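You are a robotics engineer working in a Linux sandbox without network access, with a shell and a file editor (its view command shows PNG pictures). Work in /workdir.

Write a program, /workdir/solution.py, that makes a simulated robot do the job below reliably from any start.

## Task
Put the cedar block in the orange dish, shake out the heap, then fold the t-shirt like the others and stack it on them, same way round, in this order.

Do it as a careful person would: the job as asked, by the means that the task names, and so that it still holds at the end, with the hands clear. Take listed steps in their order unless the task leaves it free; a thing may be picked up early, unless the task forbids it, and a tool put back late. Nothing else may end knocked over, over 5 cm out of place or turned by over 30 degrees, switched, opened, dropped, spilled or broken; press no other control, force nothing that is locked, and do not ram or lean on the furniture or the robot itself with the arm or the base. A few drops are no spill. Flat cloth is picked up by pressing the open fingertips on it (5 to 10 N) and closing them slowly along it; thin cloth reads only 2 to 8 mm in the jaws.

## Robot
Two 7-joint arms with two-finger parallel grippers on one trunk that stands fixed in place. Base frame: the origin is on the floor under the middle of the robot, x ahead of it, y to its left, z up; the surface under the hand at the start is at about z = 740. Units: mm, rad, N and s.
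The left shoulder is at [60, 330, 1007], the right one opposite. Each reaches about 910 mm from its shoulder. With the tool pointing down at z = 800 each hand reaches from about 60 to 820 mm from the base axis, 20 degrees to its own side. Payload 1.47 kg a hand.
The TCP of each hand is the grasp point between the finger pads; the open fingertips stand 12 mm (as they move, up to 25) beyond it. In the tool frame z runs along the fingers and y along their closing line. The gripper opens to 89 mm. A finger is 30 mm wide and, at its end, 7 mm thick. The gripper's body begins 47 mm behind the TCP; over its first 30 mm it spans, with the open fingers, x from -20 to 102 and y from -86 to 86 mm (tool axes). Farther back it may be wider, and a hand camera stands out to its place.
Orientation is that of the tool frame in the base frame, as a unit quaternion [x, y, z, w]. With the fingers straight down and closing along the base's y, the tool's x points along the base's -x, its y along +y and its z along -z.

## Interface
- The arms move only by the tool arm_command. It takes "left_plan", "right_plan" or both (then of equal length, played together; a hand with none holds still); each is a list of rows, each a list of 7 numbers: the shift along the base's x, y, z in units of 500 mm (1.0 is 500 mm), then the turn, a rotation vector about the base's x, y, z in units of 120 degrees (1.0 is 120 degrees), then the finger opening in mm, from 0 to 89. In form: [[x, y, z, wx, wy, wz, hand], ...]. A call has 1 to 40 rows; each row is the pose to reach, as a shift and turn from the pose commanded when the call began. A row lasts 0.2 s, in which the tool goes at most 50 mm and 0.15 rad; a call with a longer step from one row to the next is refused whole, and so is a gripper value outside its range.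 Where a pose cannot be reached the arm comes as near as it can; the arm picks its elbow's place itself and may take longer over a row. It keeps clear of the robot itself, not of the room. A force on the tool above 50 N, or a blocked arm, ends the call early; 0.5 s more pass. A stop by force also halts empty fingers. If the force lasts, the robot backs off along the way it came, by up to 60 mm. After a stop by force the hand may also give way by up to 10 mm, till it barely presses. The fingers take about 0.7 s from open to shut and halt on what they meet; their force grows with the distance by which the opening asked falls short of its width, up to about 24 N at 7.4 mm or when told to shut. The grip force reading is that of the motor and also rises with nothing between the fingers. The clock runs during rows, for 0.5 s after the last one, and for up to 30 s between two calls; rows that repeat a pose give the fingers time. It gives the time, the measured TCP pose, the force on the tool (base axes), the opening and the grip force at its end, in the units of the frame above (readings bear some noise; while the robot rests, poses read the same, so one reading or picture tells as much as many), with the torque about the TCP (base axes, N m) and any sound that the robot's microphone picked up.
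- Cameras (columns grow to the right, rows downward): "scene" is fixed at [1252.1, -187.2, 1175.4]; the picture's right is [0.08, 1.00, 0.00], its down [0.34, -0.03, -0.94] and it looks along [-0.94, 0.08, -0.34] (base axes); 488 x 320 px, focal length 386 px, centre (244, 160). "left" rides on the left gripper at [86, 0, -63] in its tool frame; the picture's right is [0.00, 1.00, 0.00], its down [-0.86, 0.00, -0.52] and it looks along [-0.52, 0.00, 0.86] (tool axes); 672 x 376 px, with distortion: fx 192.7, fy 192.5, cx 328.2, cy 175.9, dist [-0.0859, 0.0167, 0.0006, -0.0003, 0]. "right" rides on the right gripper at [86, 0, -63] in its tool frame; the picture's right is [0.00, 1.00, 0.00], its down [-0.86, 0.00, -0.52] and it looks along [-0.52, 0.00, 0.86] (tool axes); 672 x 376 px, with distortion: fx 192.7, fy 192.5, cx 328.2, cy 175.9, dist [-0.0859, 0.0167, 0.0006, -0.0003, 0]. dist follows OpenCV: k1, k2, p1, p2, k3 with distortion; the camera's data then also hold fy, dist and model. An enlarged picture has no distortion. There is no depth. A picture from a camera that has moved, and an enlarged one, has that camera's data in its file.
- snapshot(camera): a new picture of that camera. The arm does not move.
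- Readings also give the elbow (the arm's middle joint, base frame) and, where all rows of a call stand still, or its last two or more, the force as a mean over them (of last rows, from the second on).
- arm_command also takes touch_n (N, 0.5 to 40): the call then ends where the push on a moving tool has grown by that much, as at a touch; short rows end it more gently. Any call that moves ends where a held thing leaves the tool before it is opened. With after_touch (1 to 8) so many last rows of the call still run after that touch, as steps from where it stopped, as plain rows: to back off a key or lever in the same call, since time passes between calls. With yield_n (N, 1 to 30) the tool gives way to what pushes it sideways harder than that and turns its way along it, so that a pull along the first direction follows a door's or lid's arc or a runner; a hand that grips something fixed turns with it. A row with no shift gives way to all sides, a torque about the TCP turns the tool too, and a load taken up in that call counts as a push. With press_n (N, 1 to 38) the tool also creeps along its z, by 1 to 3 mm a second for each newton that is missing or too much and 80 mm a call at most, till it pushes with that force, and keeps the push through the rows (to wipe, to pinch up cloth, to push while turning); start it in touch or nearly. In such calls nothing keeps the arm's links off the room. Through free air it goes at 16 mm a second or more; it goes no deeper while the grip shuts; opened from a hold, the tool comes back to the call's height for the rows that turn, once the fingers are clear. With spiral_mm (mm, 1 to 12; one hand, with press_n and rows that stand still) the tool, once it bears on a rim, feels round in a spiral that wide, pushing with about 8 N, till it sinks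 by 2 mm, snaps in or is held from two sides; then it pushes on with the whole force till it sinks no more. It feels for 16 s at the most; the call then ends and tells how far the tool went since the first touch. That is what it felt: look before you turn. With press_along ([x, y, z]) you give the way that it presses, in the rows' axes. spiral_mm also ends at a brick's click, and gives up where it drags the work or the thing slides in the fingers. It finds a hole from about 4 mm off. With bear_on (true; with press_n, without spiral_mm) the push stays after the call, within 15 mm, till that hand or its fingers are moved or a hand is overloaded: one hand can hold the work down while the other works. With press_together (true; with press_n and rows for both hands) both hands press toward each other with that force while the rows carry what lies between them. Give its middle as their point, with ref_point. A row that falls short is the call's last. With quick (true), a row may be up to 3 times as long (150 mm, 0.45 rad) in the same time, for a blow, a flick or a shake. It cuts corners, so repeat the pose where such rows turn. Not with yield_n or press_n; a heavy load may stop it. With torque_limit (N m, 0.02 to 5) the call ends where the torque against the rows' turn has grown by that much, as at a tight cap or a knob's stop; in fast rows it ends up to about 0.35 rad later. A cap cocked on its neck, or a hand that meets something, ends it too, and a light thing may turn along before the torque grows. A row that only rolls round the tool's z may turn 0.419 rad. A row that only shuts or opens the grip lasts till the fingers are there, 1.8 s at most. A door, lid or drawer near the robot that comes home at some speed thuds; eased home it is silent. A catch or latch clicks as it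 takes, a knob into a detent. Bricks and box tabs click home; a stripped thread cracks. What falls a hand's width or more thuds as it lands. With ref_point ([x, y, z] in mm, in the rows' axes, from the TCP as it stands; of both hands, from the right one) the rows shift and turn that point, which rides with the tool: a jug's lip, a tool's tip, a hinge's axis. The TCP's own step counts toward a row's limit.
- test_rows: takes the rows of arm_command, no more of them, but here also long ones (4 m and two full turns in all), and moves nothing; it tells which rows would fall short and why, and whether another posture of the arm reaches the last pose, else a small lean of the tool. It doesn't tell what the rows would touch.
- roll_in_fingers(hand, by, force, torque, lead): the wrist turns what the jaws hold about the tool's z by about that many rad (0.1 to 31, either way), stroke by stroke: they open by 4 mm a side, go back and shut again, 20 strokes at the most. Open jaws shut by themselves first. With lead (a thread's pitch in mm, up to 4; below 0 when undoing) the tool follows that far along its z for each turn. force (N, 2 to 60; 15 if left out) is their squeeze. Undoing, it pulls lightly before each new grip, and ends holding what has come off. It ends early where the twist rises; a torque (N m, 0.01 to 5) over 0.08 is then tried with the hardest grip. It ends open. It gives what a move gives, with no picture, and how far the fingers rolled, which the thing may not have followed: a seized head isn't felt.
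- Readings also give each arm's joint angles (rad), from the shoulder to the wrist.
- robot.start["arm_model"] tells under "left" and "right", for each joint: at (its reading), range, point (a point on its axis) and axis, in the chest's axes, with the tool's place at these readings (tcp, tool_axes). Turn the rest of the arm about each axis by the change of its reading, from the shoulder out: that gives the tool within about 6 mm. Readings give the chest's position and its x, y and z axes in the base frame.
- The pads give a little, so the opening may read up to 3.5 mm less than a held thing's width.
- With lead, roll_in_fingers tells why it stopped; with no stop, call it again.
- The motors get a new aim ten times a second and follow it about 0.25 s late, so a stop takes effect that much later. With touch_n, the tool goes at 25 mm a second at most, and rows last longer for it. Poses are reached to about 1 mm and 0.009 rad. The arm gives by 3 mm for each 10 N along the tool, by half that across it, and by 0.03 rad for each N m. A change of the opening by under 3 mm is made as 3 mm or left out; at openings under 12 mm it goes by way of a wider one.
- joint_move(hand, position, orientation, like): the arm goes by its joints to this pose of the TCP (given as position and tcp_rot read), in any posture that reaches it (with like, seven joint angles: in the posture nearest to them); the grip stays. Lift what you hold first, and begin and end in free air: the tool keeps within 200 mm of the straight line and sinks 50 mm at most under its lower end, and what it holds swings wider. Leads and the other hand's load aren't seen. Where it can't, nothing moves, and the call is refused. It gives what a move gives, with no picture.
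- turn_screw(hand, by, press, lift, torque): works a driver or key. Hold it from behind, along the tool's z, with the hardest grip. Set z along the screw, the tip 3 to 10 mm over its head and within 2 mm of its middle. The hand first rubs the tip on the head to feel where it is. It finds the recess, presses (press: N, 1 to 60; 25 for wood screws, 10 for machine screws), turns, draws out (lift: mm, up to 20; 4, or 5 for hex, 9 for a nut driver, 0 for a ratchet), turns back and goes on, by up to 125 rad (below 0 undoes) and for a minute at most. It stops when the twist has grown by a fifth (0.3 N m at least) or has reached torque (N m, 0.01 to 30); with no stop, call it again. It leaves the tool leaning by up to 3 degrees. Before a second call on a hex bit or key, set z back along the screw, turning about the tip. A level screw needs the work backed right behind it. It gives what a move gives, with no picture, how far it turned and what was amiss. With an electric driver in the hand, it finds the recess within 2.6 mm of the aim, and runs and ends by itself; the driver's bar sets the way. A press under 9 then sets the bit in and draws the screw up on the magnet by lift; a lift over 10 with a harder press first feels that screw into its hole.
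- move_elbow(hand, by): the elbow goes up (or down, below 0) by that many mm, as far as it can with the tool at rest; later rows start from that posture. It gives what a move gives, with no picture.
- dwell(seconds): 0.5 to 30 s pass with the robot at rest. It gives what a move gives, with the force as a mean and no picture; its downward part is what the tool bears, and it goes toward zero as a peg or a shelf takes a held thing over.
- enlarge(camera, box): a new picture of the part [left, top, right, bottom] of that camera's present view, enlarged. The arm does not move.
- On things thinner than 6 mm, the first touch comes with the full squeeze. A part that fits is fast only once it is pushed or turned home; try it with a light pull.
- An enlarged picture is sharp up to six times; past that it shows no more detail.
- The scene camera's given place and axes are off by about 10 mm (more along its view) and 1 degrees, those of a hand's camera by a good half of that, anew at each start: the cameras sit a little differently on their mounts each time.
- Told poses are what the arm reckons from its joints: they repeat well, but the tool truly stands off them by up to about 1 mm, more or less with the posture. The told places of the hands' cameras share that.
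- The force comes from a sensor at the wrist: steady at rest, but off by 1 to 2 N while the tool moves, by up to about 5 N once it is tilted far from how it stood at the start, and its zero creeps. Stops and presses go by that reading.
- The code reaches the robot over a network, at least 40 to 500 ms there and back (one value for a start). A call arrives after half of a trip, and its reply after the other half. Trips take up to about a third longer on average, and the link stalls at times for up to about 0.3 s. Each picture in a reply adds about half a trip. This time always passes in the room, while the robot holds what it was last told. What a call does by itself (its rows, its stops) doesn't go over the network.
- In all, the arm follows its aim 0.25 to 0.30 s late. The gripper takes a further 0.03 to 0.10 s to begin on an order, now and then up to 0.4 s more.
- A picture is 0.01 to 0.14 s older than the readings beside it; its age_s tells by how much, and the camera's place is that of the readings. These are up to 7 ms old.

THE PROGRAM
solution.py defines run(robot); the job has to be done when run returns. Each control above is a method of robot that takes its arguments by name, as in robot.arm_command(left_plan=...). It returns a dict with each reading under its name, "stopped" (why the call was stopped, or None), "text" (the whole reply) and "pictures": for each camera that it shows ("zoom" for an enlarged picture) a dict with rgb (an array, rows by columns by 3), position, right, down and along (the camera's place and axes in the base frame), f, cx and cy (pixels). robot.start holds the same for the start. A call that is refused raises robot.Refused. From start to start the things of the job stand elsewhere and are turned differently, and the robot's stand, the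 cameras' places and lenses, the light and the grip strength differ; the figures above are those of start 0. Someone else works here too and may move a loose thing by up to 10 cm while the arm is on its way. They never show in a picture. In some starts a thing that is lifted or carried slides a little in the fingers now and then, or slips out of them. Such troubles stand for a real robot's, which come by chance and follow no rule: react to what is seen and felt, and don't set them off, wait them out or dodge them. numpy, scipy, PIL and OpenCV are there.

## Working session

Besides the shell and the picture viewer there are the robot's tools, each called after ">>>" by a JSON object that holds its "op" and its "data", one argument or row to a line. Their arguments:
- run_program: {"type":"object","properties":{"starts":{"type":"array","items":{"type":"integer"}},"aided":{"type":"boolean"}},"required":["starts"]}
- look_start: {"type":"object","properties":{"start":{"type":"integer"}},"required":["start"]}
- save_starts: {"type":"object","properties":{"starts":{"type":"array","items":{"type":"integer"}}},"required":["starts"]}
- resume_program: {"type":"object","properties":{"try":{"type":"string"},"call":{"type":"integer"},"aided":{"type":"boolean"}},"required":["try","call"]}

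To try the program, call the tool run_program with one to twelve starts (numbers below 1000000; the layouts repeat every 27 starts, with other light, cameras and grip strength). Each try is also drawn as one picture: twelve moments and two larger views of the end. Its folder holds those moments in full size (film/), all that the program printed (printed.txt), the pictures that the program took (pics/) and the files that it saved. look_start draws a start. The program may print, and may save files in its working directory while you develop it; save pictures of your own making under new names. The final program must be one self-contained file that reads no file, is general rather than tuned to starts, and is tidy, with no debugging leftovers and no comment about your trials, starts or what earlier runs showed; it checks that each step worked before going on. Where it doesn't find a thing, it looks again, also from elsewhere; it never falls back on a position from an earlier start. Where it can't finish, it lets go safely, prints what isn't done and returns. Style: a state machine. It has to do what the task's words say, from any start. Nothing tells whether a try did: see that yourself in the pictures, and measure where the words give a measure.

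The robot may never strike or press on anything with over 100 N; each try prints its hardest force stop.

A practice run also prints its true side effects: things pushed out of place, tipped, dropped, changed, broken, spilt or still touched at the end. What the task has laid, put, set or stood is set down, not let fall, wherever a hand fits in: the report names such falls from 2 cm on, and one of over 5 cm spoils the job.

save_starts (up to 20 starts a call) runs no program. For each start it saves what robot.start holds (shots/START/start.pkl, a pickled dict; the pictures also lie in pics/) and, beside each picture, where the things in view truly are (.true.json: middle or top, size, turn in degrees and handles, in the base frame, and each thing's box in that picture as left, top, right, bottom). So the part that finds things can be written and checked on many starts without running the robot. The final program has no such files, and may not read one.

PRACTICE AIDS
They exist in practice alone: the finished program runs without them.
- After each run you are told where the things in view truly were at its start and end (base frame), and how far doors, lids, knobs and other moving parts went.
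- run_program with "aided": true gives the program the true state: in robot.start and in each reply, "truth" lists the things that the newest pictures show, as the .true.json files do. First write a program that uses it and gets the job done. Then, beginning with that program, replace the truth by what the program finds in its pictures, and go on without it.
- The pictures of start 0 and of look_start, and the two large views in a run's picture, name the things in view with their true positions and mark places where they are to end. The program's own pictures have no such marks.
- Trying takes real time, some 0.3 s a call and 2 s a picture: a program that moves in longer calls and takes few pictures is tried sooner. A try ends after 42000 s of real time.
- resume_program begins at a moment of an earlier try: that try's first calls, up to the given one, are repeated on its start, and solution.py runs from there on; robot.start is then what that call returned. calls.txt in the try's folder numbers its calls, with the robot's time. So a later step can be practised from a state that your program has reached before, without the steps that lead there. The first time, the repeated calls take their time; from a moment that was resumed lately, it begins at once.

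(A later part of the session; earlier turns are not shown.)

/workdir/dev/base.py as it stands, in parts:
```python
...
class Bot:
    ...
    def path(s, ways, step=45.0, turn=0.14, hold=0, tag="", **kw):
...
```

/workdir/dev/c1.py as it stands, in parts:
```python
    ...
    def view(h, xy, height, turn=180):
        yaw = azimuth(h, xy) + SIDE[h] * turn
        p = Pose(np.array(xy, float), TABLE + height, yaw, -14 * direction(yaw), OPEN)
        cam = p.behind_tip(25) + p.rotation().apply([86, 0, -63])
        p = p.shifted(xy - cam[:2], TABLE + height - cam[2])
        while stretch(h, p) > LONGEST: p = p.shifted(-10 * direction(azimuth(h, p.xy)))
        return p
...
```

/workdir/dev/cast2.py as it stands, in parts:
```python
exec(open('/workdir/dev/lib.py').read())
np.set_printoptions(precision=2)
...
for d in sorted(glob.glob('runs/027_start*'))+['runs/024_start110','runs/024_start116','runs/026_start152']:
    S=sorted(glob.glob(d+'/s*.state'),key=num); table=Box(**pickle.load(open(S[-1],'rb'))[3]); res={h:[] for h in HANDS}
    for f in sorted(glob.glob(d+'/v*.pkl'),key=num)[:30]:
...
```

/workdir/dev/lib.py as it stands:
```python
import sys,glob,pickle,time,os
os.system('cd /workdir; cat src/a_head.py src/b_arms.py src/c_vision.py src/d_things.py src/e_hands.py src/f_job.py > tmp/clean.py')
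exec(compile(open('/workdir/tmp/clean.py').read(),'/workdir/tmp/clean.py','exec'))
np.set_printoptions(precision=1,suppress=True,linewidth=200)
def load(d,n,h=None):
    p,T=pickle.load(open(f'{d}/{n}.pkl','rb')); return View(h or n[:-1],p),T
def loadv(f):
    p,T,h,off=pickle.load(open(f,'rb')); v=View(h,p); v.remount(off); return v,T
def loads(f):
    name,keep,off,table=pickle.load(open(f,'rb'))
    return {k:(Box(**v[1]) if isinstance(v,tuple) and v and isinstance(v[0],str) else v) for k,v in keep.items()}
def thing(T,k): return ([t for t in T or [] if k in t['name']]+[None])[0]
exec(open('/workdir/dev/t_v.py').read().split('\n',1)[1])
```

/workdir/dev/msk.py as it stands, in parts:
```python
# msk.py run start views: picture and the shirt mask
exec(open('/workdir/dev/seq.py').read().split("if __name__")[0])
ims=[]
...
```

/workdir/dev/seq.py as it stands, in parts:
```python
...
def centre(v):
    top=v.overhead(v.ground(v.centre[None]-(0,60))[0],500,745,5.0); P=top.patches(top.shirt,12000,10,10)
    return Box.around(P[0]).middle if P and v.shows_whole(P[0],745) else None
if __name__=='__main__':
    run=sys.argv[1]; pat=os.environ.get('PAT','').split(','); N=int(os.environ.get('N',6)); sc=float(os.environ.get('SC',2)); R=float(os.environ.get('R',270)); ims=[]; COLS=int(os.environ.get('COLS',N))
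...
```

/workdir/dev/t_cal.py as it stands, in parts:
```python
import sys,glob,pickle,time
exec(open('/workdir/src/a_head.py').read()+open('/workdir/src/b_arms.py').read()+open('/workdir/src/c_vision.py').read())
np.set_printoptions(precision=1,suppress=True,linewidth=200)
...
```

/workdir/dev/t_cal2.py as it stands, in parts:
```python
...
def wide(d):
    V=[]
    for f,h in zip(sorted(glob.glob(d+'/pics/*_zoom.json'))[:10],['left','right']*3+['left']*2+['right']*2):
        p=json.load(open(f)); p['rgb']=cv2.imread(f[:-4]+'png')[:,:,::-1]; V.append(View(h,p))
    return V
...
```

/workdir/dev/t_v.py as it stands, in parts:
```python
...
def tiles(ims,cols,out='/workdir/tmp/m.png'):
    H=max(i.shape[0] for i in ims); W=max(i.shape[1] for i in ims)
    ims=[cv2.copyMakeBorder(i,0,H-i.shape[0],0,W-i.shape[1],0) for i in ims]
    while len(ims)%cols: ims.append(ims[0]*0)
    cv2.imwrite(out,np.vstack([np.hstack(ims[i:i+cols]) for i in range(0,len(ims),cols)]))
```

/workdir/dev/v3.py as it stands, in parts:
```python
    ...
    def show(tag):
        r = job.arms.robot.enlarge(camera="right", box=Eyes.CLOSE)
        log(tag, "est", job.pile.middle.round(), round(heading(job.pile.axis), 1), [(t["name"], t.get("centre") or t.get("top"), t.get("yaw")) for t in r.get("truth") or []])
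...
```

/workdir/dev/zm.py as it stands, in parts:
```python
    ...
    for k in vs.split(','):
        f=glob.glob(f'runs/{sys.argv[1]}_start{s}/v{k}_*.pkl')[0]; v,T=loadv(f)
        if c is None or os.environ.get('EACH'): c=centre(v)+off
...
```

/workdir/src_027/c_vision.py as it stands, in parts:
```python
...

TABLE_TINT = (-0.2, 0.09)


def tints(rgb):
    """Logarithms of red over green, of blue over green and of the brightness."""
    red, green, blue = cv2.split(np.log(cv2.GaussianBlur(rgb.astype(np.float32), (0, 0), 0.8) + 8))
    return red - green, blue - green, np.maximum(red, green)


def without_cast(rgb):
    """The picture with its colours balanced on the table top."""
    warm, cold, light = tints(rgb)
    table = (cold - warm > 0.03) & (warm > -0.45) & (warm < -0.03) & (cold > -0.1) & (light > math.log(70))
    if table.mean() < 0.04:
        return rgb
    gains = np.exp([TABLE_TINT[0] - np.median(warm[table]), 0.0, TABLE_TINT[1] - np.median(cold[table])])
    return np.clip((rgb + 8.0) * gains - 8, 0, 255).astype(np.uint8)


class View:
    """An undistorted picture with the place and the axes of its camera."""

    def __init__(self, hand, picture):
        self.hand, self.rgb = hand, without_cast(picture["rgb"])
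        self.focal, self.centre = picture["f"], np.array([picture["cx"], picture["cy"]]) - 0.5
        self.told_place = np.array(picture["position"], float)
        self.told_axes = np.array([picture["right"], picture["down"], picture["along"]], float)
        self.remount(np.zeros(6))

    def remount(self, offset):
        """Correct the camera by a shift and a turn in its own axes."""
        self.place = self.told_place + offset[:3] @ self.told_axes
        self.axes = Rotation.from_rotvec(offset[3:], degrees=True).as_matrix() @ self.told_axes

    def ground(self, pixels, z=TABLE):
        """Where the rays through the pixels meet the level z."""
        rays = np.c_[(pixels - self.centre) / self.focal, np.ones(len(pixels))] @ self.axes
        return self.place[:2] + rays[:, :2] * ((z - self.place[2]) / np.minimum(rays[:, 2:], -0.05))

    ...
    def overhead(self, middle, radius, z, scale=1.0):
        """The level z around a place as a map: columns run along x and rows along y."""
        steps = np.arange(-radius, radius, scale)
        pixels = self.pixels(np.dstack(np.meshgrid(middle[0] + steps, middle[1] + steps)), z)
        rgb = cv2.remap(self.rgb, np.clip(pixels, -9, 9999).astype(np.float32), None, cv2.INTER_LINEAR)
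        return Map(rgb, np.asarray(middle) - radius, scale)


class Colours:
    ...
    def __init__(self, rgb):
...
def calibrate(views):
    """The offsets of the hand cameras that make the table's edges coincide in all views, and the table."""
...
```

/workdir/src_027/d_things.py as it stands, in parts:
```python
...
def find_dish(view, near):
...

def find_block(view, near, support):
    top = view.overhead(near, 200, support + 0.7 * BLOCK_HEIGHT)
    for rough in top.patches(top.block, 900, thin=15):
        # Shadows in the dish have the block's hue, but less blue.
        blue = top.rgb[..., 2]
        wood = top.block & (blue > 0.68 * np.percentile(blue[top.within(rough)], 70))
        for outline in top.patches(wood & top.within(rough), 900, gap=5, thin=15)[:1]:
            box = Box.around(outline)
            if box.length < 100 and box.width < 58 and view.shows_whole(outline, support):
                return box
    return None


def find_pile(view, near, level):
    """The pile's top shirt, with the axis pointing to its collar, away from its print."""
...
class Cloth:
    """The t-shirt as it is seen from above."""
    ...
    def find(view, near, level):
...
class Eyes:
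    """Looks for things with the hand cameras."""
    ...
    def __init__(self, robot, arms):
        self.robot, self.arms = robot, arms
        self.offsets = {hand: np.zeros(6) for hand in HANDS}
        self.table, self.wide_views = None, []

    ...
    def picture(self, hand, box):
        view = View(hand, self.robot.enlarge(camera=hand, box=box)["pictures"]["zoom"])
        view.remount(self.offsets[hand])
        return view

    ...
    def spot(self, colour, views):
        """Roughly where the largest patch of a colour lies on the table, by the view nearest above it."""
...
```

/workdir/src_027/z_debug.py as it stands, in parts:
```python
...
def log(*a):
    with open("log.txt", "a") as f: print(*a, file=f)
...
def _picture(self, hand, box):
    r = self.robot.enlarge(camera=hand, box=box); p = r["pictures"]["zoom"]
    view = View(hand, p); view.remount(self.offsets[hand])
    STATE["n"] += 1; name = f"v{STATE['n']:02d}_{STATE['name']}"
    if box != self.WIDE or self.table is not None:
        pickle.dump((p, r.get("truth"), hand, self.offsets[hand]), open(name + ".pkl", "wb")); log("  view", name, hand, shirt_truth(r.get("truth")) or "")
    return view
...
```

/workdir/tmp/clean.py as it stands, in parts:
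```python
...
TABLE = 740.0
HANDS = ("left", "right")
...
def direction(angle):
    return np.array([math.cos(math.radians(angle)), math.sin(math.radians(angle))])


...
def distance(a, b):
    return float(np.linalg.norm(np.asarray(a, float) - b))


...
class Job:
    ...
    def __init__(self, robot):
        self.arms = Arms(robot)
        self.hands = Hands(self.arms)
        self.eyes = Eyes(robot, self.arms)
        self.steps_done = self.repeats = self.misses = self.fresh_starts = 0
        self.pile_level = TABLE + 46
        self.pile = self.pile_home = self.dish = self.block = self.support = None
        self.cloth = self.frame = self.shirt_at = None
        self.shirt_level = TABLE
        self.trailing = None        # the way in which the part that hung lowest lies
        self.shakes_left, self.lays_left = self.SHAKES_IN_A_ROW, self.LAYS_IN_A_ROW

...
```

>>> {"op": "save_starts", "data": {
  "starts": [5040,5041,5042,5043,5044,5045,5046,5047,5048,5049,5050,5051,5052,5053,5054,5055,5056,5057,5058,5059]
}}

```text
shots/5040: start.pkl, pics/000_scene.true.json, pics/000_right.true.json, pics/000_left.true.json
shots/5041: start.pkl, pics/000_scene.true.json, pics/000_right.true.json, pics/000_left.true.json
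shots/5042: start.pkl, pics/000_scene.true.json, pics/000_right.true.json, pics/000_left.true.json
shots/5043: start.pkl, pics/000_scene.true.json, pics/000_right.true.json, pics/000_left.true.json
shots/5044: start.pkl, pics/000_scene.true.json, pics/000_right.true.json, pics/000_left.true.json
shots/5045: start.pkl, pics/000_scene.true.json, pics/000_right.true.json, pics/000_left.true.json
shots/5046: start.pkl, pics/000_scene.true.json, pics/000_right.true.json, pics/000_left.true.json
shots/5047: start.pkl, pics/000_scene.true.json, pics/000_right.true.json, pics/000_left.true.json
shots/5048: start.pkl, pics/000_scene.true.json, pics/000_right.true.json, pics/000_left.true.json
shots/5049: start.pkl, pics/000_scene.true.json, pics/000_right.true.json, pics/000_left.true.json
shots/5050: start.pkl, pics/000_scene.true.json, pics/000_right.true.json, pics/000_left.true.json
shots/5051: start.pkl, pics/000_scene.true.json, pics/000_right.true.json, pics/000_left.true.json
shots/5052: start.pkl, pics/000_scene.true.json, pics/000_right.true.json, pics/000_left.true.json
shots/5053: start.pkl, pics/000_scene.true.json, pics/000_right.true.json, pics/000_left.true.json
shots/5054: start.pkl, pics/000_scene.true.json, pics/000_right.true.json, pics/000_left.true.json
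shots/5055: start.pkl, pics/000_scene.true.json, pics/000_right.true.json, pics/000_left.true.json
shots/5056: start.pkl, pics/000_scene.true.json, pics/000_right.true.json, pics/000_left.true.json
shots/5057: start.pkl, pics/000_scene.true.json, pics/000_right.true.json, pics/000_left.true.json
shots/5058: start.pkl, pics/000_scene.true.json, pics/000_right.true.json, pics/000_left.true.json
shots/5059: start.pkl, pics/000_scene.true.json, pics/000_right.true.json, pics/000_left.true.json
```

>>> {"op": "save_starts", "data": {
  "starts": [5060,5061,5062,5063,5064,5065,5066,5067,5068,5069,5070,5071,5072,5073,5074,5075,5076,5077,5078,5079]
}}

```text
shots/5060: start.pkl, pics/000_scene.true.json, pics/000_right.true.json, pics/000_left.true.json
shots/5061: start.pkl, pics/000_scene.true.json, pics/000_right.true.json, pics/000_left.true.json
shots/5062: start.pkl, pics/000_scene.true.json, pics/000_right.true.json, pics/000_left.true.json
shots/5063: start.pkl, pics/000_scene.true.json, pics/000_right.true.json, pics/000_left.true.json
shots/5064: start.pkl, pics/000_scene.true.json, pics/000_right.true.json, pics/000_left.true.json
shots/5065: start.pkl, pics/000_scene.true.json, pics/000_right.true.json, pics/000_left.true.json
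shots/5066: start.pkl, pics/000_scene.true.json, pics/000_right.true.json, pics/000_left.true.json
shots/5067: start.pkl, pics/000_scene.true.json, pics/000_right.true.json, pics/000_left.true.json
shots/5068: start.pkl, pics/000_scene.true.json, pics/000_right.true.json, pics/000_left.true.json
shots/5069: start.pkl, pics/000_scene.true.json, pics/000_right.true.json, pics/000_left.true.json
shots/5070: start.pkl, pics/000_scene.true.json, pics/000_right.true.json, pics/000_left.true.json
shots/5071: start.pkl, pics/000_scene.true.json, pics/000_right.true.json, pics/000_left.true.json
shots/5072: start.pkl, pics/000_scene.true.json, pics/000_right.true.json, pics/000_left.true.json
shots/5073: start.pkl, pics/000_scene.true.json, pics/000_right.true.json, pics/000_left.true.json
shots/5074: start.pkl, pics/000_scene.true.json, pics/000_right.true.json, pics/000_left.true.json
shots/5075: start.pkl, pics/000_scene.true.json, pics/000_right.true.json, pics/000_left.true.json
shots/5076: start.pkl, pics/000_scene.true.json, pics/000_right.true.json, pics/000_left.true.json
shots/5077: start.pkl, pics/000_scene.true.json, pics/000_right.true.json, pics/000_left.true.json
shots/5078: start.pkl, pics/000_scene.true.json, pics/000_right.true.json, pics/000_left.true.json
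shots/5079: start.pkl, pics/000_scene.true.json, pics/000_right.true.json, pics/000_left.true.json
```

>>> {"op": "save_starts", "data": {
  "starts": [5080,5081,5082,5083,5084,5085,5086,5087,5088,5089,5090,5091,5092,5093,5094,5095,5096,5097,5098,5099]
}}

```text
shots/5080: start.pkl, pics/000_scene.true.json, pics/000_right.true.json, pics/000_left.true.json
shots/5081: start.pkl, pics/000_scene.true.json, pics/000_right.true.json, pics/000_left.true.json
shots/5082: start.pkl, pics/000_scene.true.json, pics/000_right.true.json, pics/000_left.true.json
shots/5083: start.pkl, pics/000_scene.true.json, pics/000_right.true.json, pics/000_left.true.json
shots/5084: start.pkl, pics/000_scene.true.json, pics/000_right.true.json, pics/000_left.true.json
shots/5085: start.pkl, pics/000_scene.true.json, pics/000_right.true.json, pics/000_left.true.json
shots/5086: start.pkl, pics/000_scene.true.json, pics/000_right.true.json, pics/000_left.true.json
shots/5087: start.pkl, pics/000_scene.true.json, pics/000_right.true.json, pics/000_left.true.json
shots/5088: start.pkl, pics/000_scene.true.json, pics/000_right.true.json, pics/000_left.true.json
shots/5089: start.pkl, pics/000_scene.true.json, pics/000_right.true.json, pics/000_left.true.json
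shots/5090: start.pkl, pics/000_scene.true.json, pics/000_right.true.json, pics/000_left.true.json
shots/5091: start.pkl, pics/000_scene.true.json, pics/000_right.true.json, pics/000_left.true.json
shots/5092: start.pkl, pics/000_scene.true.json, pics/000_right.true.json, pics/000_left.true.json
shots/5093: start.pkl, pics/000_scene.true.json, pics/000_right.true.json, pics/000_left.true.json
shots/5094: start.pkl, pics/000_scene.true.json, pics/000_right.true.json, pics/000_left.true.json
shots/5095: start.pkl, pics/000_scene.true.json, pics/000_right.true.json, pics/000_left.true.json
shots/5096: start.pkl, pics/000_scene.true.json, pics/000_right.true.json, pics/000_left.true.json
shots/5097: start.pkl, pics/000_scene.true.json, pics/000_right.true.json, pics/000_left.true.json
shots/5098: start.pkl, pics/000_scene.true.json, pics/000_right.true.json, pics/000_left.true.json
shots/5099: start.pkl, pics/000_scene.true.json, pics/000_right.true.json, pics/000_left.true.json
```

```bash
cd /workdir && python3 dev/cast.py
```

```text
422
warm [-0.52 -0.32 -0.29 -0.25 -0.22 -0.19 -0.14 -0.11 -0.05]
[[ 169.      1.     -0.52    0.27  154.    252.  ]
 [5079.      0.     -0.36    0.16  138.    196.  ]
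 [5061.      0.     -0.35    0.11  140.    189.  ]
 [5072.      1.     -0.32    0.13  156.    221.  ]]
[[5059.      1.     -0.11    0.04  140.    177.  ]
 [ 152.      0.     -0.1     0.    157.    186.  ]
 [ 110.      0.     -0.07   -0.03  152.    185.  ]
 [ 164.      0.     -0.05    0.04  141.    176.  ]]
cold [-0.04 -0.02  0.01  0.05  0.08  0.1   0.13  0.16  0.27]
[[5025.      0.     -0.12   -0.04  158.    206.  ]
 [ 110.      0.     -0.07   -0.03  152.    185.  ]
 [  95.      1.     -0.13   -0.03  120.    137.  ]
 [5092.      0.     -0.16   -0.03  197.    214.  ]]
[[5079.      0.     -0.36    0.16  138.    196.  ]
 [5032.      1.     -0.29    0.16  150.    215.  ]
 [   4.      0.     -0.27    0.17  177.    237.  ]
 [ 169.      1.     -0.52    0.27  154.    252.  ]]
green [112.  114.  124.  139.  152.  164.  181.  193.9 205. ]
[[5009.      1.     -0.29    0.12  112.    160.  ]
 [  65.      1.     -0.2     0.07  112.    145.  ]
 [5089.      0.     -0.26    0.11  113.    162.  ]
 [ 168.      0.     -0.18    0.06  114.    165.  ]]
[[5064.      0.     -0.13    0.03  196.    236.  ]
 [  36.      1.     -0.19    0.08  197.    225.  ]
 [5092.      0.     -0.16   -0.03  197.    214.  ]
 [ 116.      0.     -0.21    0.1   205.    240.  ]]
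blue90 [137.   145.42 164.05 182.   198.   214.   234.95 246.16 253.  ]
[[  95.      1.     -0.13   -0.03  120.    137.  ]
 [5098.      1.     -0.22    0.09  114.    139.  ]
 [  49.      0.     -0.11   -0.    134.    143.  ]
 [  65.      1.     -0.2     0.07  112.    145.  ]]
[[ 12.     1.    -0.21   0.07 192.   250.  ]
 [  1.     0.    -0.24   0.13 170.   252.  ]
 [169.     1.    -0.52   0.27 154.   252.  ]
 [169.     0.    -0.2    0.08 177.   253.  ]]
```

```bash
cd /workdir && python3 - <<'EOF'
p='/workdir/src/c_vision.py'; s=open(p).read()
old=s[s.index('def without_cast(rgb):'):s.index('class View:')]
new='''def colour_gains(view):
    """The gains that undo a camera's colour cast, from a view in which the table top lies below it."""
    rgb = view.overhead(view.place[:2] + (100, 0), 350, TABLE, 5.0).rgb
    usable = (rgb[..., 1] > 60) & (rgb.max(axis=2) < 250)
    warm, cold, _ = (tint[usable] for tint in tints(rgb))
    table = cold - warm > np.percentile(cold - warm, 30)
    return np.exp([TABLE_TINT[0] - np.median(warm[table]), 0.0, TABLE_TINT[1] - np.median(cold[table])])


'''
s=s.replace(old,new)
s=s.replace('''    def __init__(self, hand, picture):
        self.hand, self.rgb = hand, without_cast(picture["rgb"])
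''','''    def __init__(self, hand, picture, gains=1.0):
        self.hand, self.rgb = hand, np.clip((picture["rgb"] + 8.0) * gains - 8, 0, 255).astype(np.uint8)
''')
open(p,'w').write(s)
p='/workdir/src/d_things.py'; s=open(p).read()
s=s.replace('''        self.offsets = {hand: np.zeros(6) for hand in HANDS}
''','''        self.gains = {hand: colour_gains(View(hand, robot.start["pictures"][hand])) for hand in HANDS}
        self.offsets = {hand: np.zeros(6) for hand in HANDS}
''')
s=s.replace('''["pictures"]["zoom"])
        view.remount''','''["pictures"]["zoom"], self.gains[hand])
        view.remount''')
open(p,'w').write(s)
p='/workdir/src/z_debug.py'; s=open(p).read()
s=s.replace("view = View(hand, p);","view = View(hand, p, self.gains[hand]);"); open(p,'w').write(s)
p='/workdir/dev/lib.py'; s=open(p).read()
s=s.replace('''def loadv(f):
    p,T,h,off=pickle.load(open(f,'rb')); v=View(h,p);''','''import json,functools
from PIL import Image
def loadpic(f):
    j=json.load(open(f+'.json')); j['rgb']=np.array(Image.open(f+'.png').convert('RGB')); return j
@functools.lru_cache(None)
def gains_of(d,h): return colour_gains(View(h,loadpic(f'{d}/pics/000_{h}')))
def loadv(f):
    p,T,h,off=pickle.load(open(f,'rb')); v=View(h,p,gains_of(os.path.dirname(f),h));''')
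open(p,'w').write(s)
EOF
python3 - <<'EOF'
exec(open('/workdir/dev/lib.py').read())
np.set_printoptions(precision=3)
p=pickle.load(open('/workdir/shots/5000/start.pkl','rb')); print(p['pictures'].keys(), p['pictures']['left'].keys(), p['pictures']['left']['rgb'].dtype, type(p['pictures']['left']['position']))
R=np.load('/workdir/tmp/cast.npy'); E=[]
for s,l,w,c,*_ in R:
    s=int(s); h='left' if l else 'right'; d=(glob.glob(f'shots/{s}')+sorted(glob.glob(f'runs/*_start{s}')))[0]
    g=np.log(gains_of(d,h)); E.append((s,l,TABLE_TINT[0]-g[0]-w,TABLE_TINT[1]-g[2]-c))
E=np.array(E); print(np.percentile(E[:,2:],[0,1,50,99,100],axis=0)); print(E[np.argsort(-abs(E[:,2:]).max(1))[:6]])
EOF
```

```text
dict_keys(['scene', 'right', 'left']) dict_keys(['position', 'right', 'down', 'along', 'f', 'cx', 'cy', 'fy', 'dist', 'model', 'age_s', 'rgb']) uint8 <class 'numpy.ndarray'>
[[-0.062 -0.028]
 [-0.041 -0.024]
 [ 0.007 -0.001]
 [ 0.044  0.023]
 [ 0.051  0.041]]
[[5091.       0.      -0.062    0.009]
 [5054.       1.       0.051   -0.021]
 [ 105.       0.      -0.05     0.019]
 [  68.       1.       0.048   -0.024]
 [  10.       0.      -0.046    0.026]
 [5072.       1.       0.045   -0.027]]
```

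```bash
cd /workdir && cat > tmp/t.py <<'EOF'
exec(open('/workdir/dev/lib.py').read())
np.set_printoptions(precision=3)
R=np.load('/workdir/tmp/cast.npy'); P=[]
for s,l,w,c,*_ in R:
    s=int(s); h='left' if l else 'right'; d=(glob.glob(f'shots/{s}')+sorted(glob.glob(f'runs/*_start{s}')))[0]
    P.append(tints(loadpic(f'{d}/pics/000_{h}')['rgb']))
for name,box,pc in (('a',np.s_[60:210,130:540],30),('b',np.s_[80:210,60:610],40),('c',np.s_[100:260,60:610],40),('d',np.s_[:,:],60),('e',np.s_[:,:],50),('f',np.s_[94:282,:],50)):
    E=[]
    for (s,l,w,c,*_),T in zip(R,P):
        warm,cold,light=(t[box] for t in T); ok=light>math.log(70); warm,cold=warm[ok],cold[ok]
        tb=cold-warm>np.percentile(cold-warm,pc); E.append((s,l,np.median(warm[tb])-w,np.median(cold[tb])-c))
    E=np.array(E); print(name,np.percentile(E[:,2:],[0,1,50,99,100],axis=0).T.ravel())
EOF
python3 tmp/t.py
```

```text
a [-0.054 -0.033  0.011  0.052  0.058 -0.078 -0.032 -0.003  0.022  0.039]
b [-0.052 -0.032  0.011  0.036  0.039 -0.035 -0.028 -0.004  0.025  0.042]
c [-0.052 -0.036  0.008  0.029  0.035 -0.029 -0.021 -0.001  0.024  0.039]
d [-0.049 -0.032  0.007  0.04   0.069 -0.043 -0.029 -0.002  0.025  0.039]
e [-0.04  -0.023  0.017  0.107  0.206 -0.103 -0.08  -0.006  0.021  0.032]
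f [-0.053 -0.035  0.006  0.019  0.027 -0.022 -0.013 -0.     0.024  0.039]
```

```bash
cd /workdir && python3 - <<'EOF'
p='/workdir/src/c_vision.py'; s=open(p).read()
old=s[s.index('def colour_gains(view):'):s.index('class View:')]
new='''def table_tint(rgb):
    """Roughly the tint in which a camera above the table shows its top: that of the bluer half of the view."""
    warm, cold, light = tints(rgb[len(rgb) // 4:-len(rgb) // 4])
    lit = light > math.log(70)
    table = lit & (cold - warm > np.median((cold - warm)[lit]))
    return np.median(warm[table]), np.median(cold[table])


def without_cast(rgb, tint):
    """The picture with its colours balanced on the table top, which has roughly this tint in it."""
    warm, cold, light = tints(rgb)
    table = (np.hypot(warm - tint[0], cold - tint[1]) < 0.15) & (light > math.log(70))
    if table.mean() > 0.04:
        tint = np.median(warm[table]), np.median(cold[table])
    gains = np.exp([TABLE_TINT[0] - tint[0], 0.0, TABLE_TINT[1] - tint[1]])
    return np.clip((rgb + 8.0) * gains - 8, 0, 255).astype(np.uint8)


'''
s=s.replace(old,new)
s=s.replace('''    def __init__(self, hand, picture, gains=1.0):
        self.hand, self.rgb = hand, np.clip((picture["rgb"] + 8.0) * gains - 8, 0, 255).astype(np.uint8)
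''','''    def __init__(self, hand, picture, tint):
        self.hand, self.rgb = hand, without_cast(picture["rgb"], tint)
''')
open(p,'w').write(s)
p='/workdir/src/d_things.py'; s=open(p).read()
s=s.replace('''self.gains = {hand: colour_gains(View(hand, robot.start["pictures"][hand])) for hand in HANDS}''','''self.table_tints = {hand: table_tint(robot.start["pictures"][hand]["rgb"]) for hand in HANDS}''')
s=s.replace('self.gains[hand]','self.table_tints[hand]')
open(p,'w').write(s)
p='/workdir/src/z_debug.py'; s=open(p).read()
s=s.replace("self.gains[hand]","self.table_tints[hand]"); open(p,'w').write(s)
p='/workdir/dev/lib.py'; s=open(p).read()
s=s.replace("colour_gains(View(h,loadpic(f'{d}/pics/000_{h}')))","table_tint(loadpic(f'{d}/pics/000_{h}')['rgb'])")
open(p,'w').write(s)
EOF
cat > dev/stress.py <<'EOF'
# stress.py run start... : perception under altered cameras
exec(open('/workdir/dev/lib.py').read())
np.set_printoptions(precision=1)
num=lambda f:int(os.path.basename(f)[1:].split('_')[0])
rng=np.random.default_rng(0)
def alter(g=(1,1,1),blur=0,noise=0):
    def f(rgb):
        a=rgb.astype('f4')
        if blur: a=cv2.GaussianBlur(a,(0,0),blur*rgb.shape[1]/672)
        a=a*np.array(g,'f4')
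        if noise: a=a+cv2.GaussianBlur(rng.normal(0,noise*2,a.shape).astype('f4'),(0,0),0.6)
        return np.clip(a,0,255).astype('u1')
    return f
ALT=dict(same=alter(),blue=alter((.72,1,1.25)),red=alter((1.35,1,.75)),green=alter((.8,1.1,.8)),magenta=alter((1.15,.88,1.15)),bright=alter((1.3,)*3),dark=alter((.55,)*3),blur=alter(blur=1.6),noise=alter(noise=8))
if os.environ.get('ALT'): ALT={k:ALT[k] for k in ['same']+os.environ['ALT'].split(',')}
def results(d,f):
    tint={h:table_tint(f(loadpic(f'{d}/pics/000_{h}')['rgb'])) for h in HANDS}; out={}
    Z=sorted(glob.glob(d+'/pics/*_zoom.json'))[:10]; views=[]
    for z,h in zip(Z,['left','right']*3+['left']*2+['right']*2):
        p=loadpic(z[:-5]); p['rgb']=f(p['rgb']); views.append(View(h,p,tint[h]))
    try: off,table=calibrate(views)
    except GiveUp: return {}
    out['table']=np.r_[table.middle,table.length,table.width]
    eyes=Eyes.__new__(Eyes); eyes.table=table
    for c in ('pile','dish','block','shirt'):
        s=eyes.spot(c,views); out['spot'+c]=None if s is None else s/8
    S=sorted(glob.glob(d+'/s*.state'),key=num)
    for vf in sorted(glob.glob(d+'/v*.pkl'),key=num)[:45]:
        p,T,h,_=pickle.load(open(vf,'rb')); p=dict(p,rgb=f(p['rgb'])); v=View(h,p,tint[h]); v.remount(off[h])
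        if v.focal<200: continue
        n=os.path.basename(vf)[:-4]; nxt=[s for s in S if num(s)>num(vf)]
        if not nxt: continue
        k=loads(nxt[0]); box=lambda b:None if b is None else np.r_[b.middle,b.length,b.width]
        if 'survey' in n: out[n]=box(find_pile(v,k['pile'].middle,k['pile_level']))
        elif 'find_block' in n:
            out[n+'d']=box(find_dish(v,k['dish'].middle)); out[n+'b']=box(find_block(v,k['block'].middle,k['support']))
        else:
            c=Cloth.find(v,v.ground(v.centre[None]-(0,60))[0],k['shirt_level']+5); out[n]=c and c.outline
            out[n+'daisy']=c and c.daisy
    return out
for s in sys.argv[2:]:
    d=f'runs/{sys.argv[1]}_start{s}'; ref=None
    for name,f in ALT.items():
        r=results(d,f)
        if ref is None: ref=r; print(s,'table',r['table'],'none:',[k for k,a in r.items() if a is None and 'daisy' not in k and 'find_block' not in k]); continue
        bad=[]; worst=0
        for k,a in ref.items():
            b=r.get(k)
            if a is None:
                if b is not None and 'daisy' in k: bad.append(k+':extra')
                continue
            if b is None: bad.append(k+':lost'); continue
            e=max(cKDTree(a).query(b)[0].max(),cKDTree(b).query(a)[0].max()) if a.ndim==2 else abs(a-b).max()
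            if e>8: bad.append(f'{k}:{e:.0f}')
            else: worst=max(worst,e)
        print(' ',name,f'{worst:.0f}',*bad)
EOF
(timeout 560 python3 dev/stress.py 027 160 163 > tmp/s1.txt 2>&1 &  timeout 560 python3 dev/stress.py 027 167 168 > tmp/s2.txt 2>&1; wait); cat tmp/s1.txt tmp/s2.txt | cut -c1-420
```

```text
160 table [ 575.8 -229.4 1300.2  800.1] none: ['v45_line_up']
  blue 2
  red 5 v25_judge_shirt:81 v25_judge_shirtdaisy:lost
  green 2
  magenta 3
  bright 4
  dark 8 v12_survey:lost v48_line_up:20 v52_check_stack:22 v52_check_stackdaisy:lost
  blur 5
  noise 8 table:27 v12_survey:10 v15_find_blockb:12 v18_find_blockb:14 v19_find_blockb:15 v25_judge_shirt:11 v28_judge_shirt:10 v30_spread_sleeves:10 v32_spread_sleeves:11 v35_fold_sides:11 v37_fold_sides:10 v39_fold_sides:9 v41_fold_sides:9 v48_line_up:14 v49_line_up:8 v52_check_stack:12
163 table [ 625.3 -179.7 1299.4  799.5] none: ['v45_line_up']
  blue 2
  red 5 v12_survey:lost v22_take_heap:74 v25_judge_shirt:77 v25_judge_shirtdaisy:lost v28_judge_shirt:16 v30_spread_sleeves:19 v37_fold_sides:28 v48_line_up:13 v49_line_up:30 v52_check_stackdaisy:lost
  green 2
  magenta 5
  bright 6 v22_take_heap:72 v28_judge_shirt:11 v30_spread_sleeves:16 v49_line_up:13
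  dark 6
  blur 3
  noise 6 v20_find_blockb:19
167 table [ 573.3 -180.4 1302.3  801.4] none: ['v43_line_up']
  blue 6
  red 8 v12_survey:lost v33_fold_sides:14 v35_fold_sides:51 v46_line_up:45 v50_check_stackdaisy:lost
  green 2
  magenta 5
  bright 4 v33_fold_sides:12 v35_fold_sides:51 v46_line_up:43
  dark 6
  blur 3
  noise 4 v50_check_stack:8
168 table [ 624.6 -280.8 1300.7  797.7] none: ['v61_line_up']
  blue 3
  red 6 v38_spread_sleeves:8 v62_line_up:10
  green 3
  magenta 7 v64_line_up:16
  bright 7 v62_line_up:9
  dark 6 v12_survey:lost v29_judge_shirt:70 v29_judge_shirtdaisy:lost v64_line_up:19 v67_line_up:12 v71_check_stack:11 v71_check_stackdaisy:lost v73_return_tray:15 v73_return_traydaisy:lost
  blur 5
  noise 6 table:45 v12_survey:16 v14_find_blockd:9 v15_find_blockb:lost v18_find_blockd:9 v19_find_blockb:17 v22_find_blockd:10 v22_find_blockb:13 v23_find_blockd:9 v23_find_blockb:lost v26_take_heap:12 v29_judge_shirt:18 v32_judge_shirt:17 v34_spread_sleeves:17 v36_spread_sleeves:17 v38_spread_sleeves:17 v42_judge_shirt:18 v44_spread_sleeves:19 v46_spread_sleeves:17 v48_spread_sleeves:17 v51_fold_sides:19 v53_fold_s
```

```bash
cd /workdir && cat > tmp/t.py <<'EOF'
exec(open('/workdir/dev/lib.py').read())
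np.set_printoptions(precision=2)
src=open('/workdir/dev/stress.py').read(); exec(src[src.index('rng='):src.index('ALT=')])
def stats(rgb):
    t=table_tint(rgb); w,c,l=tints(rgb); tb=cv2.erode((np.hypot(w-t[0],c-t[1])<0.12).astype('u1'),np.ones((7,7),'u1'))>0
    b=rgb[...,2].astype('f4')-rgb[...,0]; hp=cv2.GaussianBlur(b,(0,0),0.9)-cv2.GaussianBlur(b,(0,0),4)
    g=rgb[...,1].astype('f4'); gr=np.hypot(cv2.Sobel(g,-1,1,0),cv2.Sobel(g,-1,0,1))
    return 1.48*np.median(abs(hp[tb])) if tb.any() else -1, np.percentile(gr,99.8)/np.median(g), (rgb[...,0]>=250).mean()*100
R=np.load('/workdir/tmp/cast.npy'); E=[]
for s,l,*_ in R:
    s=int(s); h='left' if l else 'right'; d=(glob.glob(f'shots/{s}')+sorted(glob.glob(f'runs/*_start{s}')))[0]
    E.append((s,l,*stats(loadpic(f'{d}/pics/000_{h}')['rgb'])))
E=np.array(E); print(np.percentile(E[:,2:],[0,1,5,50,95,99,100],axis=0)); print(E[np.argsort(-E[:,2])[:6]]); print(E[np.argsort(-E[:,4])[:6]])
for n in (2,4,8): print(n,stats(alter(noise=n)(loadpic('runs/027_start168/pics/000_right')['rgb'])))
EOF
python3 tmp/t.py; ALT=green timeout 300 python3 dev/stress.py 027 169 | cut -c1-600; PAT=take_heap,judge N=14 COLS=7 SC=2.5 R=320 python3 dev/seq.py 027 169
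```

```text
[[0.61 2.4  0.  ]
 [0.62 2.59 0.  ]
 [0.67 2.87 0.  ]
 [0.88 3.78 0.08]
 [1.15 4.69 2.02]
 [1.25 5.25 4.23]
 [1.4  5.76 5.77]]
[[  96.      0.      1.4     4.39    1.37]
 [5073.      0.      1.36    3.58    0.  ]
 [ 159.      0.      1.34    4.21    0.  ]
 [5021.      1.      1.27    3.98    0.  ]
 [ 119.      0.      1.25    4.01    0.05]
 [  36.      0.      1.25    3.69    0.  ]]
[[ 169.      0.      0.84    3.76    5.77]
 [  53.      1.      1.23    4.3     5.  ]
 [5076.      0.      0.79    4.37    4.61]
 [5071.      0.      1.15    3.87    4.59]
 [5036.      1.      0.93    2.9     4.33]
 [  88.      1.      0.96    4.01    3.87]]
2 (np.float32(1.7942313), np.float32(4.4163027), np.float64(0.0))
4 (np.float32(2.9707863), np.float32(4.4608297), np.float64(0.0))
8 (np.float32(5.223955), np.float32(4.434823), np.float64(0.0007915400202634246))
169 table [ 624.  -182.1 1300.4  797.8] none: ['v42_take_heap', 'v48_take_heap', 'v67_take_heap']
  green 5 v26_take_heap:27 v46_take_heap:36 v54_take_heap:38 v72_judge_shirt:9 v72_judge_shirtdaisy:lost v84_take_heap:13
```

```bash
cd /workdir && cat > dev/out.py <<'EOF'
# out.py run start:views ; found outline on overhead map
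exec(open('/workdir/dev/seq.py').read().split("if __name__")[0])
ims=[]
for a in sys.argv[2:]:
    s,vs=a.split(':')
    for k in vs.split(','):
        f=glob.glob(f'runs/{sys.argv[1]}_start{s}/v{k}_*.pkl')[0]; v,T=loadv(f); near=v.ground(v.centre[None]-(0,60))[0]
        c=Cloth.find(v,near,745); m=v.overhead(c.middle if c else near,300,745,1.35)
        ims.append(show(m,lines=[(c.outline,(0,0,0))] if c else [],pts=[(c.daisy,(255,0,0))] if c and c.daisy is not None else [],txt=f'{s} v{k} {v.hand}'))
tiles(ims,4)
EOF
python3 dev/out.py 027 169:26,32,46,54,72,84,57,87
```

```text
(no output)
```

View /workdir/tmp/m.png

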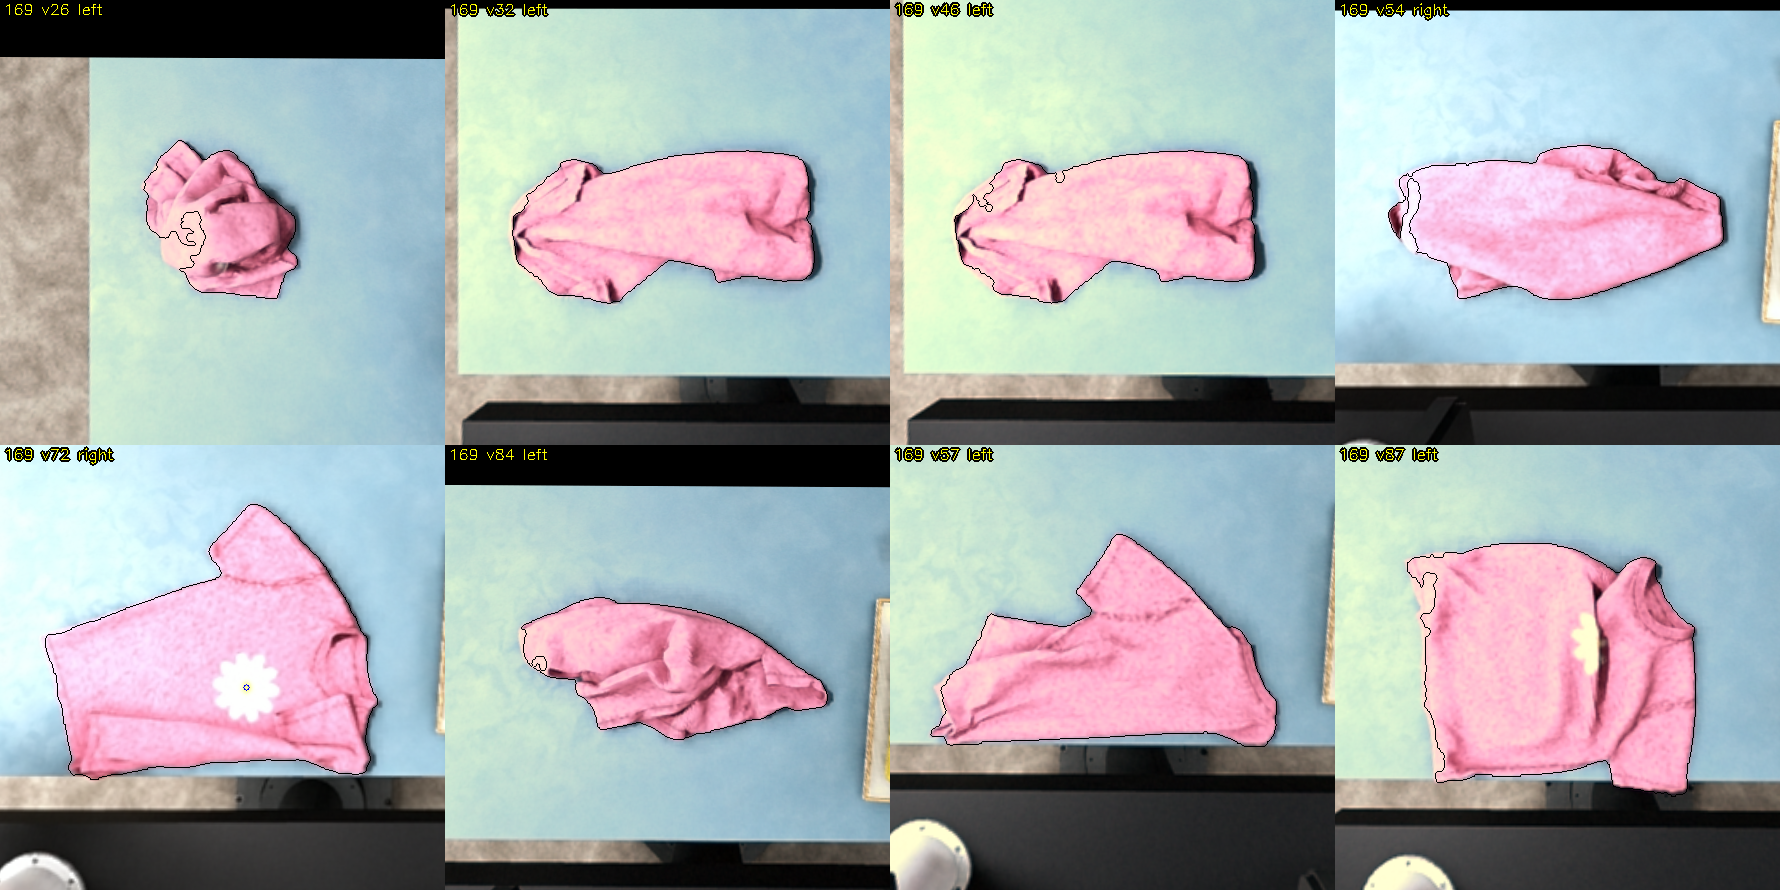

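```bash
cd /workdir && python3 - <<'EOF'
p='/workdir/src/c_vision.py'; s=open(p).read()
old=s[s.index('def without_cast(rgb, tint):'):s.index('class View:')]
new='''def without_cast(rgb, tint):
    """The picture with its colours balanced on the table top, which has roughly this tint in it."""
    warm, cold, light = tints(rgb)
    table = (np.hypot(warm - tint[0], cold - tint[1]) < 0.15) & (light > math.log(50))
    lift = 0.0
    if table.mean() > 0.04:
        tint = np.median(warm[table]), np.median(cold[table])
        lift = max(math.log(DIMMEST_TABLE) - np.median(light[table]), 0.0)
    gains = np.exp(lift + np.array([TABLE_TINT[0] - tint[0], 0.0, TABLE_TINT[1] - tint[1]]))
    return np.where(rgb < 250, np.clip((rgb + 8.0) * gains - 8, 0, 255), rgb).astype(np.uint8)


'''
s=s.replace(old,new).replace("TABLE_TINT = (-0.2, 0.09)\n","TABLE_TINT, DIMMEST_TABLE = (-0.2, 0.09), 120.0\n")
open(p,'w').write(s)
EOF
(ALT=blue,red,bright,dark timeout 560 python3 dev/stress.py 027 160 163 169 > tmp/s1.txt 2>&1 &  ALT=blue,red,bright,dark timeout 560 python3 dev/stress.py 027 167 168 > tmp/s2.txt 2>&1; wait); cat tmp/s1.txt tmp/s2.txt | cut -c1-330;  python3 dev/out.py 027 169:26,46,84,87
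cat > dev/near.py <<'EOF'
exec(open('/workdir/dev/lib.py').read())
import re
rows=[]
for f in sorted(glob.glob('runs/0[12]*_start*/log.txt')):
    st=''
    for l in open(f):
        if l.startswith('=='): st=l.split()[1]
        m=re.findall(r'[lr]\[([-\d,]+)\] w[\d.]+ F\[([-\d,]+)\]',l)
        if len(m)==2 and st=='take_heap':
            P=[np.array(eval(a)) for a,_ in m]; F=[np.array(eval(b)) for _,b in m]
            if 770<P[0][2]<800 and 770<P[1][2]<800 and P[0][6]==40:
                seg=[np.array([p[:2]-p[4:6]*1.6+t*direction(p[3]+180) for t in (0,35,70)]) for p in P]
                rows.append((np.linalg.norm(seg[0][:,None]-seg[1],axis=2).min(),distance(P[0][:2],P[1][:2]),np.linalg.norm(F[0][:2]),f[5:-8]))
rows.sort(); print(len(rows))
for r in rows[:12]: print(np.round(r[:3]),r[3])
EOF
python3 dev/near.py
```

```text
160 table [ 575.9 -229.4 1300.2  800.1] none: ['v45_line_up']
  blue 3
  red 3
  bright 4
  dark 4
163 table [ 625.4 -179.7 1299.7  799.7] none: ['v45_line_up']
  blue 2
  red 3
  bright 6 v22_take_heap:35 v28_judge_shirt:10 v30_spread_sleeves:15
  dark 4
169 table [ 624.1 -182.7 1299.5  797.6] none: ['v42_take_heap', 'v48_take_heap', 'v67_take_heap']
  blue 7 v26_take_heap:lost v28_take_heap:lost v57_judge_shirt:52 v61_judge_shirt:lost v63_take_heap:184 v65_take_heap:149 v70_judge_shirt:41
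  red 6 v26_take_heap:61 v32_judge_shirt:12 v34_judge_shirt:11 v36_judge_shirt:13 v40_take_heap:11 v44_take_heap:10 v46_take_heap:47 v54_take_heap:lost v57_judge_shirt:9 v63_take_heap:12 v72_judge_shirt:lost v72_judge_shirtdaisy:lost v84_take_heap:18
  bright 7 v15_find_blockb:lost v26_take_heap:lost v28_take_heap:lost v32_judge_shirt:77 v34_judge_shirt:248 v36_judge_shirt:74 v38_take_heap:26 v40_take_heap:122 v44_take_heap:74 v46_take_heap:260 v52_judge_shirt:82 v54_take_heap:175 v57_judge_shirt:233 v59_judge_shirt:60 v61_judge_shirt:lost v63_take_heap:200 v65_take_heap:151
  dark 7 v26_take_heap:36 v32_judge_shirt:11 v34_judge_shirt:11 v36_judge_shirt:12 v40_take_heap:10 v44_take_heap:10 v46_take_heap:15 v54_take_heap:32 v63_take_heap:10 v70_judge_shirtdaisy:lost
167 table [ 573.3 -180.4 1302.7  801.8] none: ['v43_line_up']
  blue 4
  red 3 v35_fold_sides:lost v46_line_up:11
  bright 5 v33_fold_sides:11 v35_fold_sides:51 v46_line_up:42
  dark 4
168 table [ 624.6 -281.1 1301.1  798. ] none: ['v61_line_up']
  blue 2
  red 3 v29_judge_shirt:71 v29_judge_shirtdaisy:lost v71_check_stackdaisy:lost v73_return_traydaisy:lost
  bright 8 v62_line_up:9
  dark 4
190
[ 80. 156.  38.] 027_start169
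[ 83. 118.   0.] 027_start169
[ 92. 217.   0.] 027_start169
[ 95. 186.   0.] 025_start135
[ 99. 129.   0.] 027_start169
[130. 185.   0.] 027_start169
[136. 195.   0.] 027_start169
[171. 242.   0.] 027_start169
[179. 217.   0.] 026_start147
[180. 214.   0.] 025_start141
[180. 215.   1.] 024_start114
[181. 261.   0.] 025_start142
```

View /workdir/tmp/m.png

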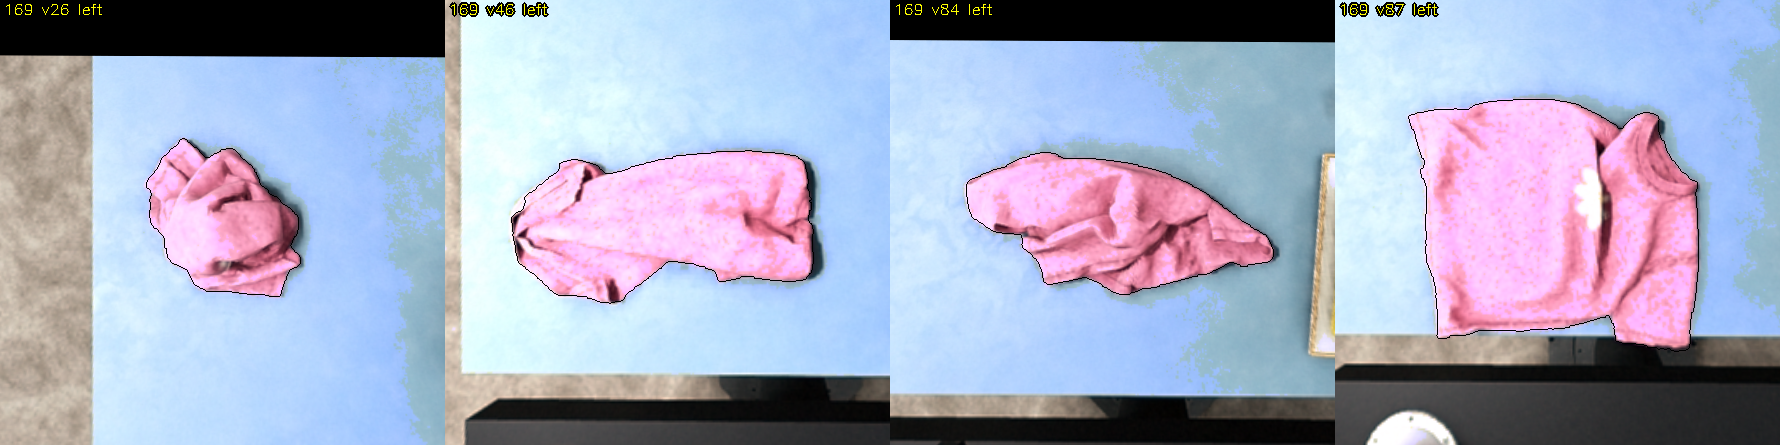

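```bash
cd /workdir && python3 - <<'EOF'
p='/workdir/src/c_vision.py'; s=open(p).read()
s=s.replace('''    return np.where(rgb < 250, np.clip((rgb + 8.0) * gains - 8, 0, 255), rgb).astype(np.uint8)
''','''    balanced = np.clip((rgb + 8.0) * gains - 8, 0, 255).astype(np.uint8)
    # An overexposed red or blue is taken to be no darker than the green beside it.
    return np.where(rgb < 250, balanced, np.maximum(balanced, balanced[..., 1:2]))
''')
open(p,'w').write(s)
EOF
sed -i 's/red=alter((1.35,1,.75))/red=alter((1.35,1,.75)),red2=alter((1.22,.92,.72)),red3=alter((1.18,1,.88))/' dev/stress.py
(ALT=blue,red,red2,red3 timeout 560 python3 dev/stress.py 027 160 163 164 > tmp/s1.txt 2>&1 &  ALT=blue,red,red2,red3 timeout 560 python3 dev/stress.py 027 167 168 > tmp/s2.txt 2>&1; wait); cat tmp/s1.txt tmp/s2.txt | cut -c1-330;  python3 dev/out.py 027 169:26,46,84,87
```

```text
160 table [ 575.9 -229.4 1300.2  800.1] none: ['v45_line_up']
  blue 2
  red 6
  red2 2
  red3 2
163 table [ 625.3 -179.7 1299.6  799.5] none: ['v45_line_up']
  blue 2
  red 5 v22_take_heap:74 v25_judge_shirt:14 v28_judge_shirt:16 v30_spread_sleeves:20 v37_fold_sides:28 v48_line_up:13 v49_line_up:30
  red2 5 v28_judge_shirt:9 v30_spread_sleeves:9
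  red3 7
164 table [ 675.4 -180.1 1301.1  799.1] none: ['v45_line_up']
  blue 2
  red 6 v35_fold_sides:73 v37_fold_sides:125 v41_fold_sides:10 v48_line_up:31
  red2 5 v37_fold_sides:9
  red3 4
167 table [ 573.3 -180.4 1302.3  801.4] none: ['v43_line_up']
  blue 2
  red 8 v33_fold_sides:14 v35_fold_sides:51 v46_line_up:47
  red2 3 v35_fold_sides:11 v46_line_up:30
  red3 8 v46_line_up:9
168 table [ 624.6 -281.1 1301.1  798. ] none: ['v61_line_up']
  blue 2
  red 6 v38_spread_sleeves:9 v62_line_up:10
  red2 3
  red3 2
```

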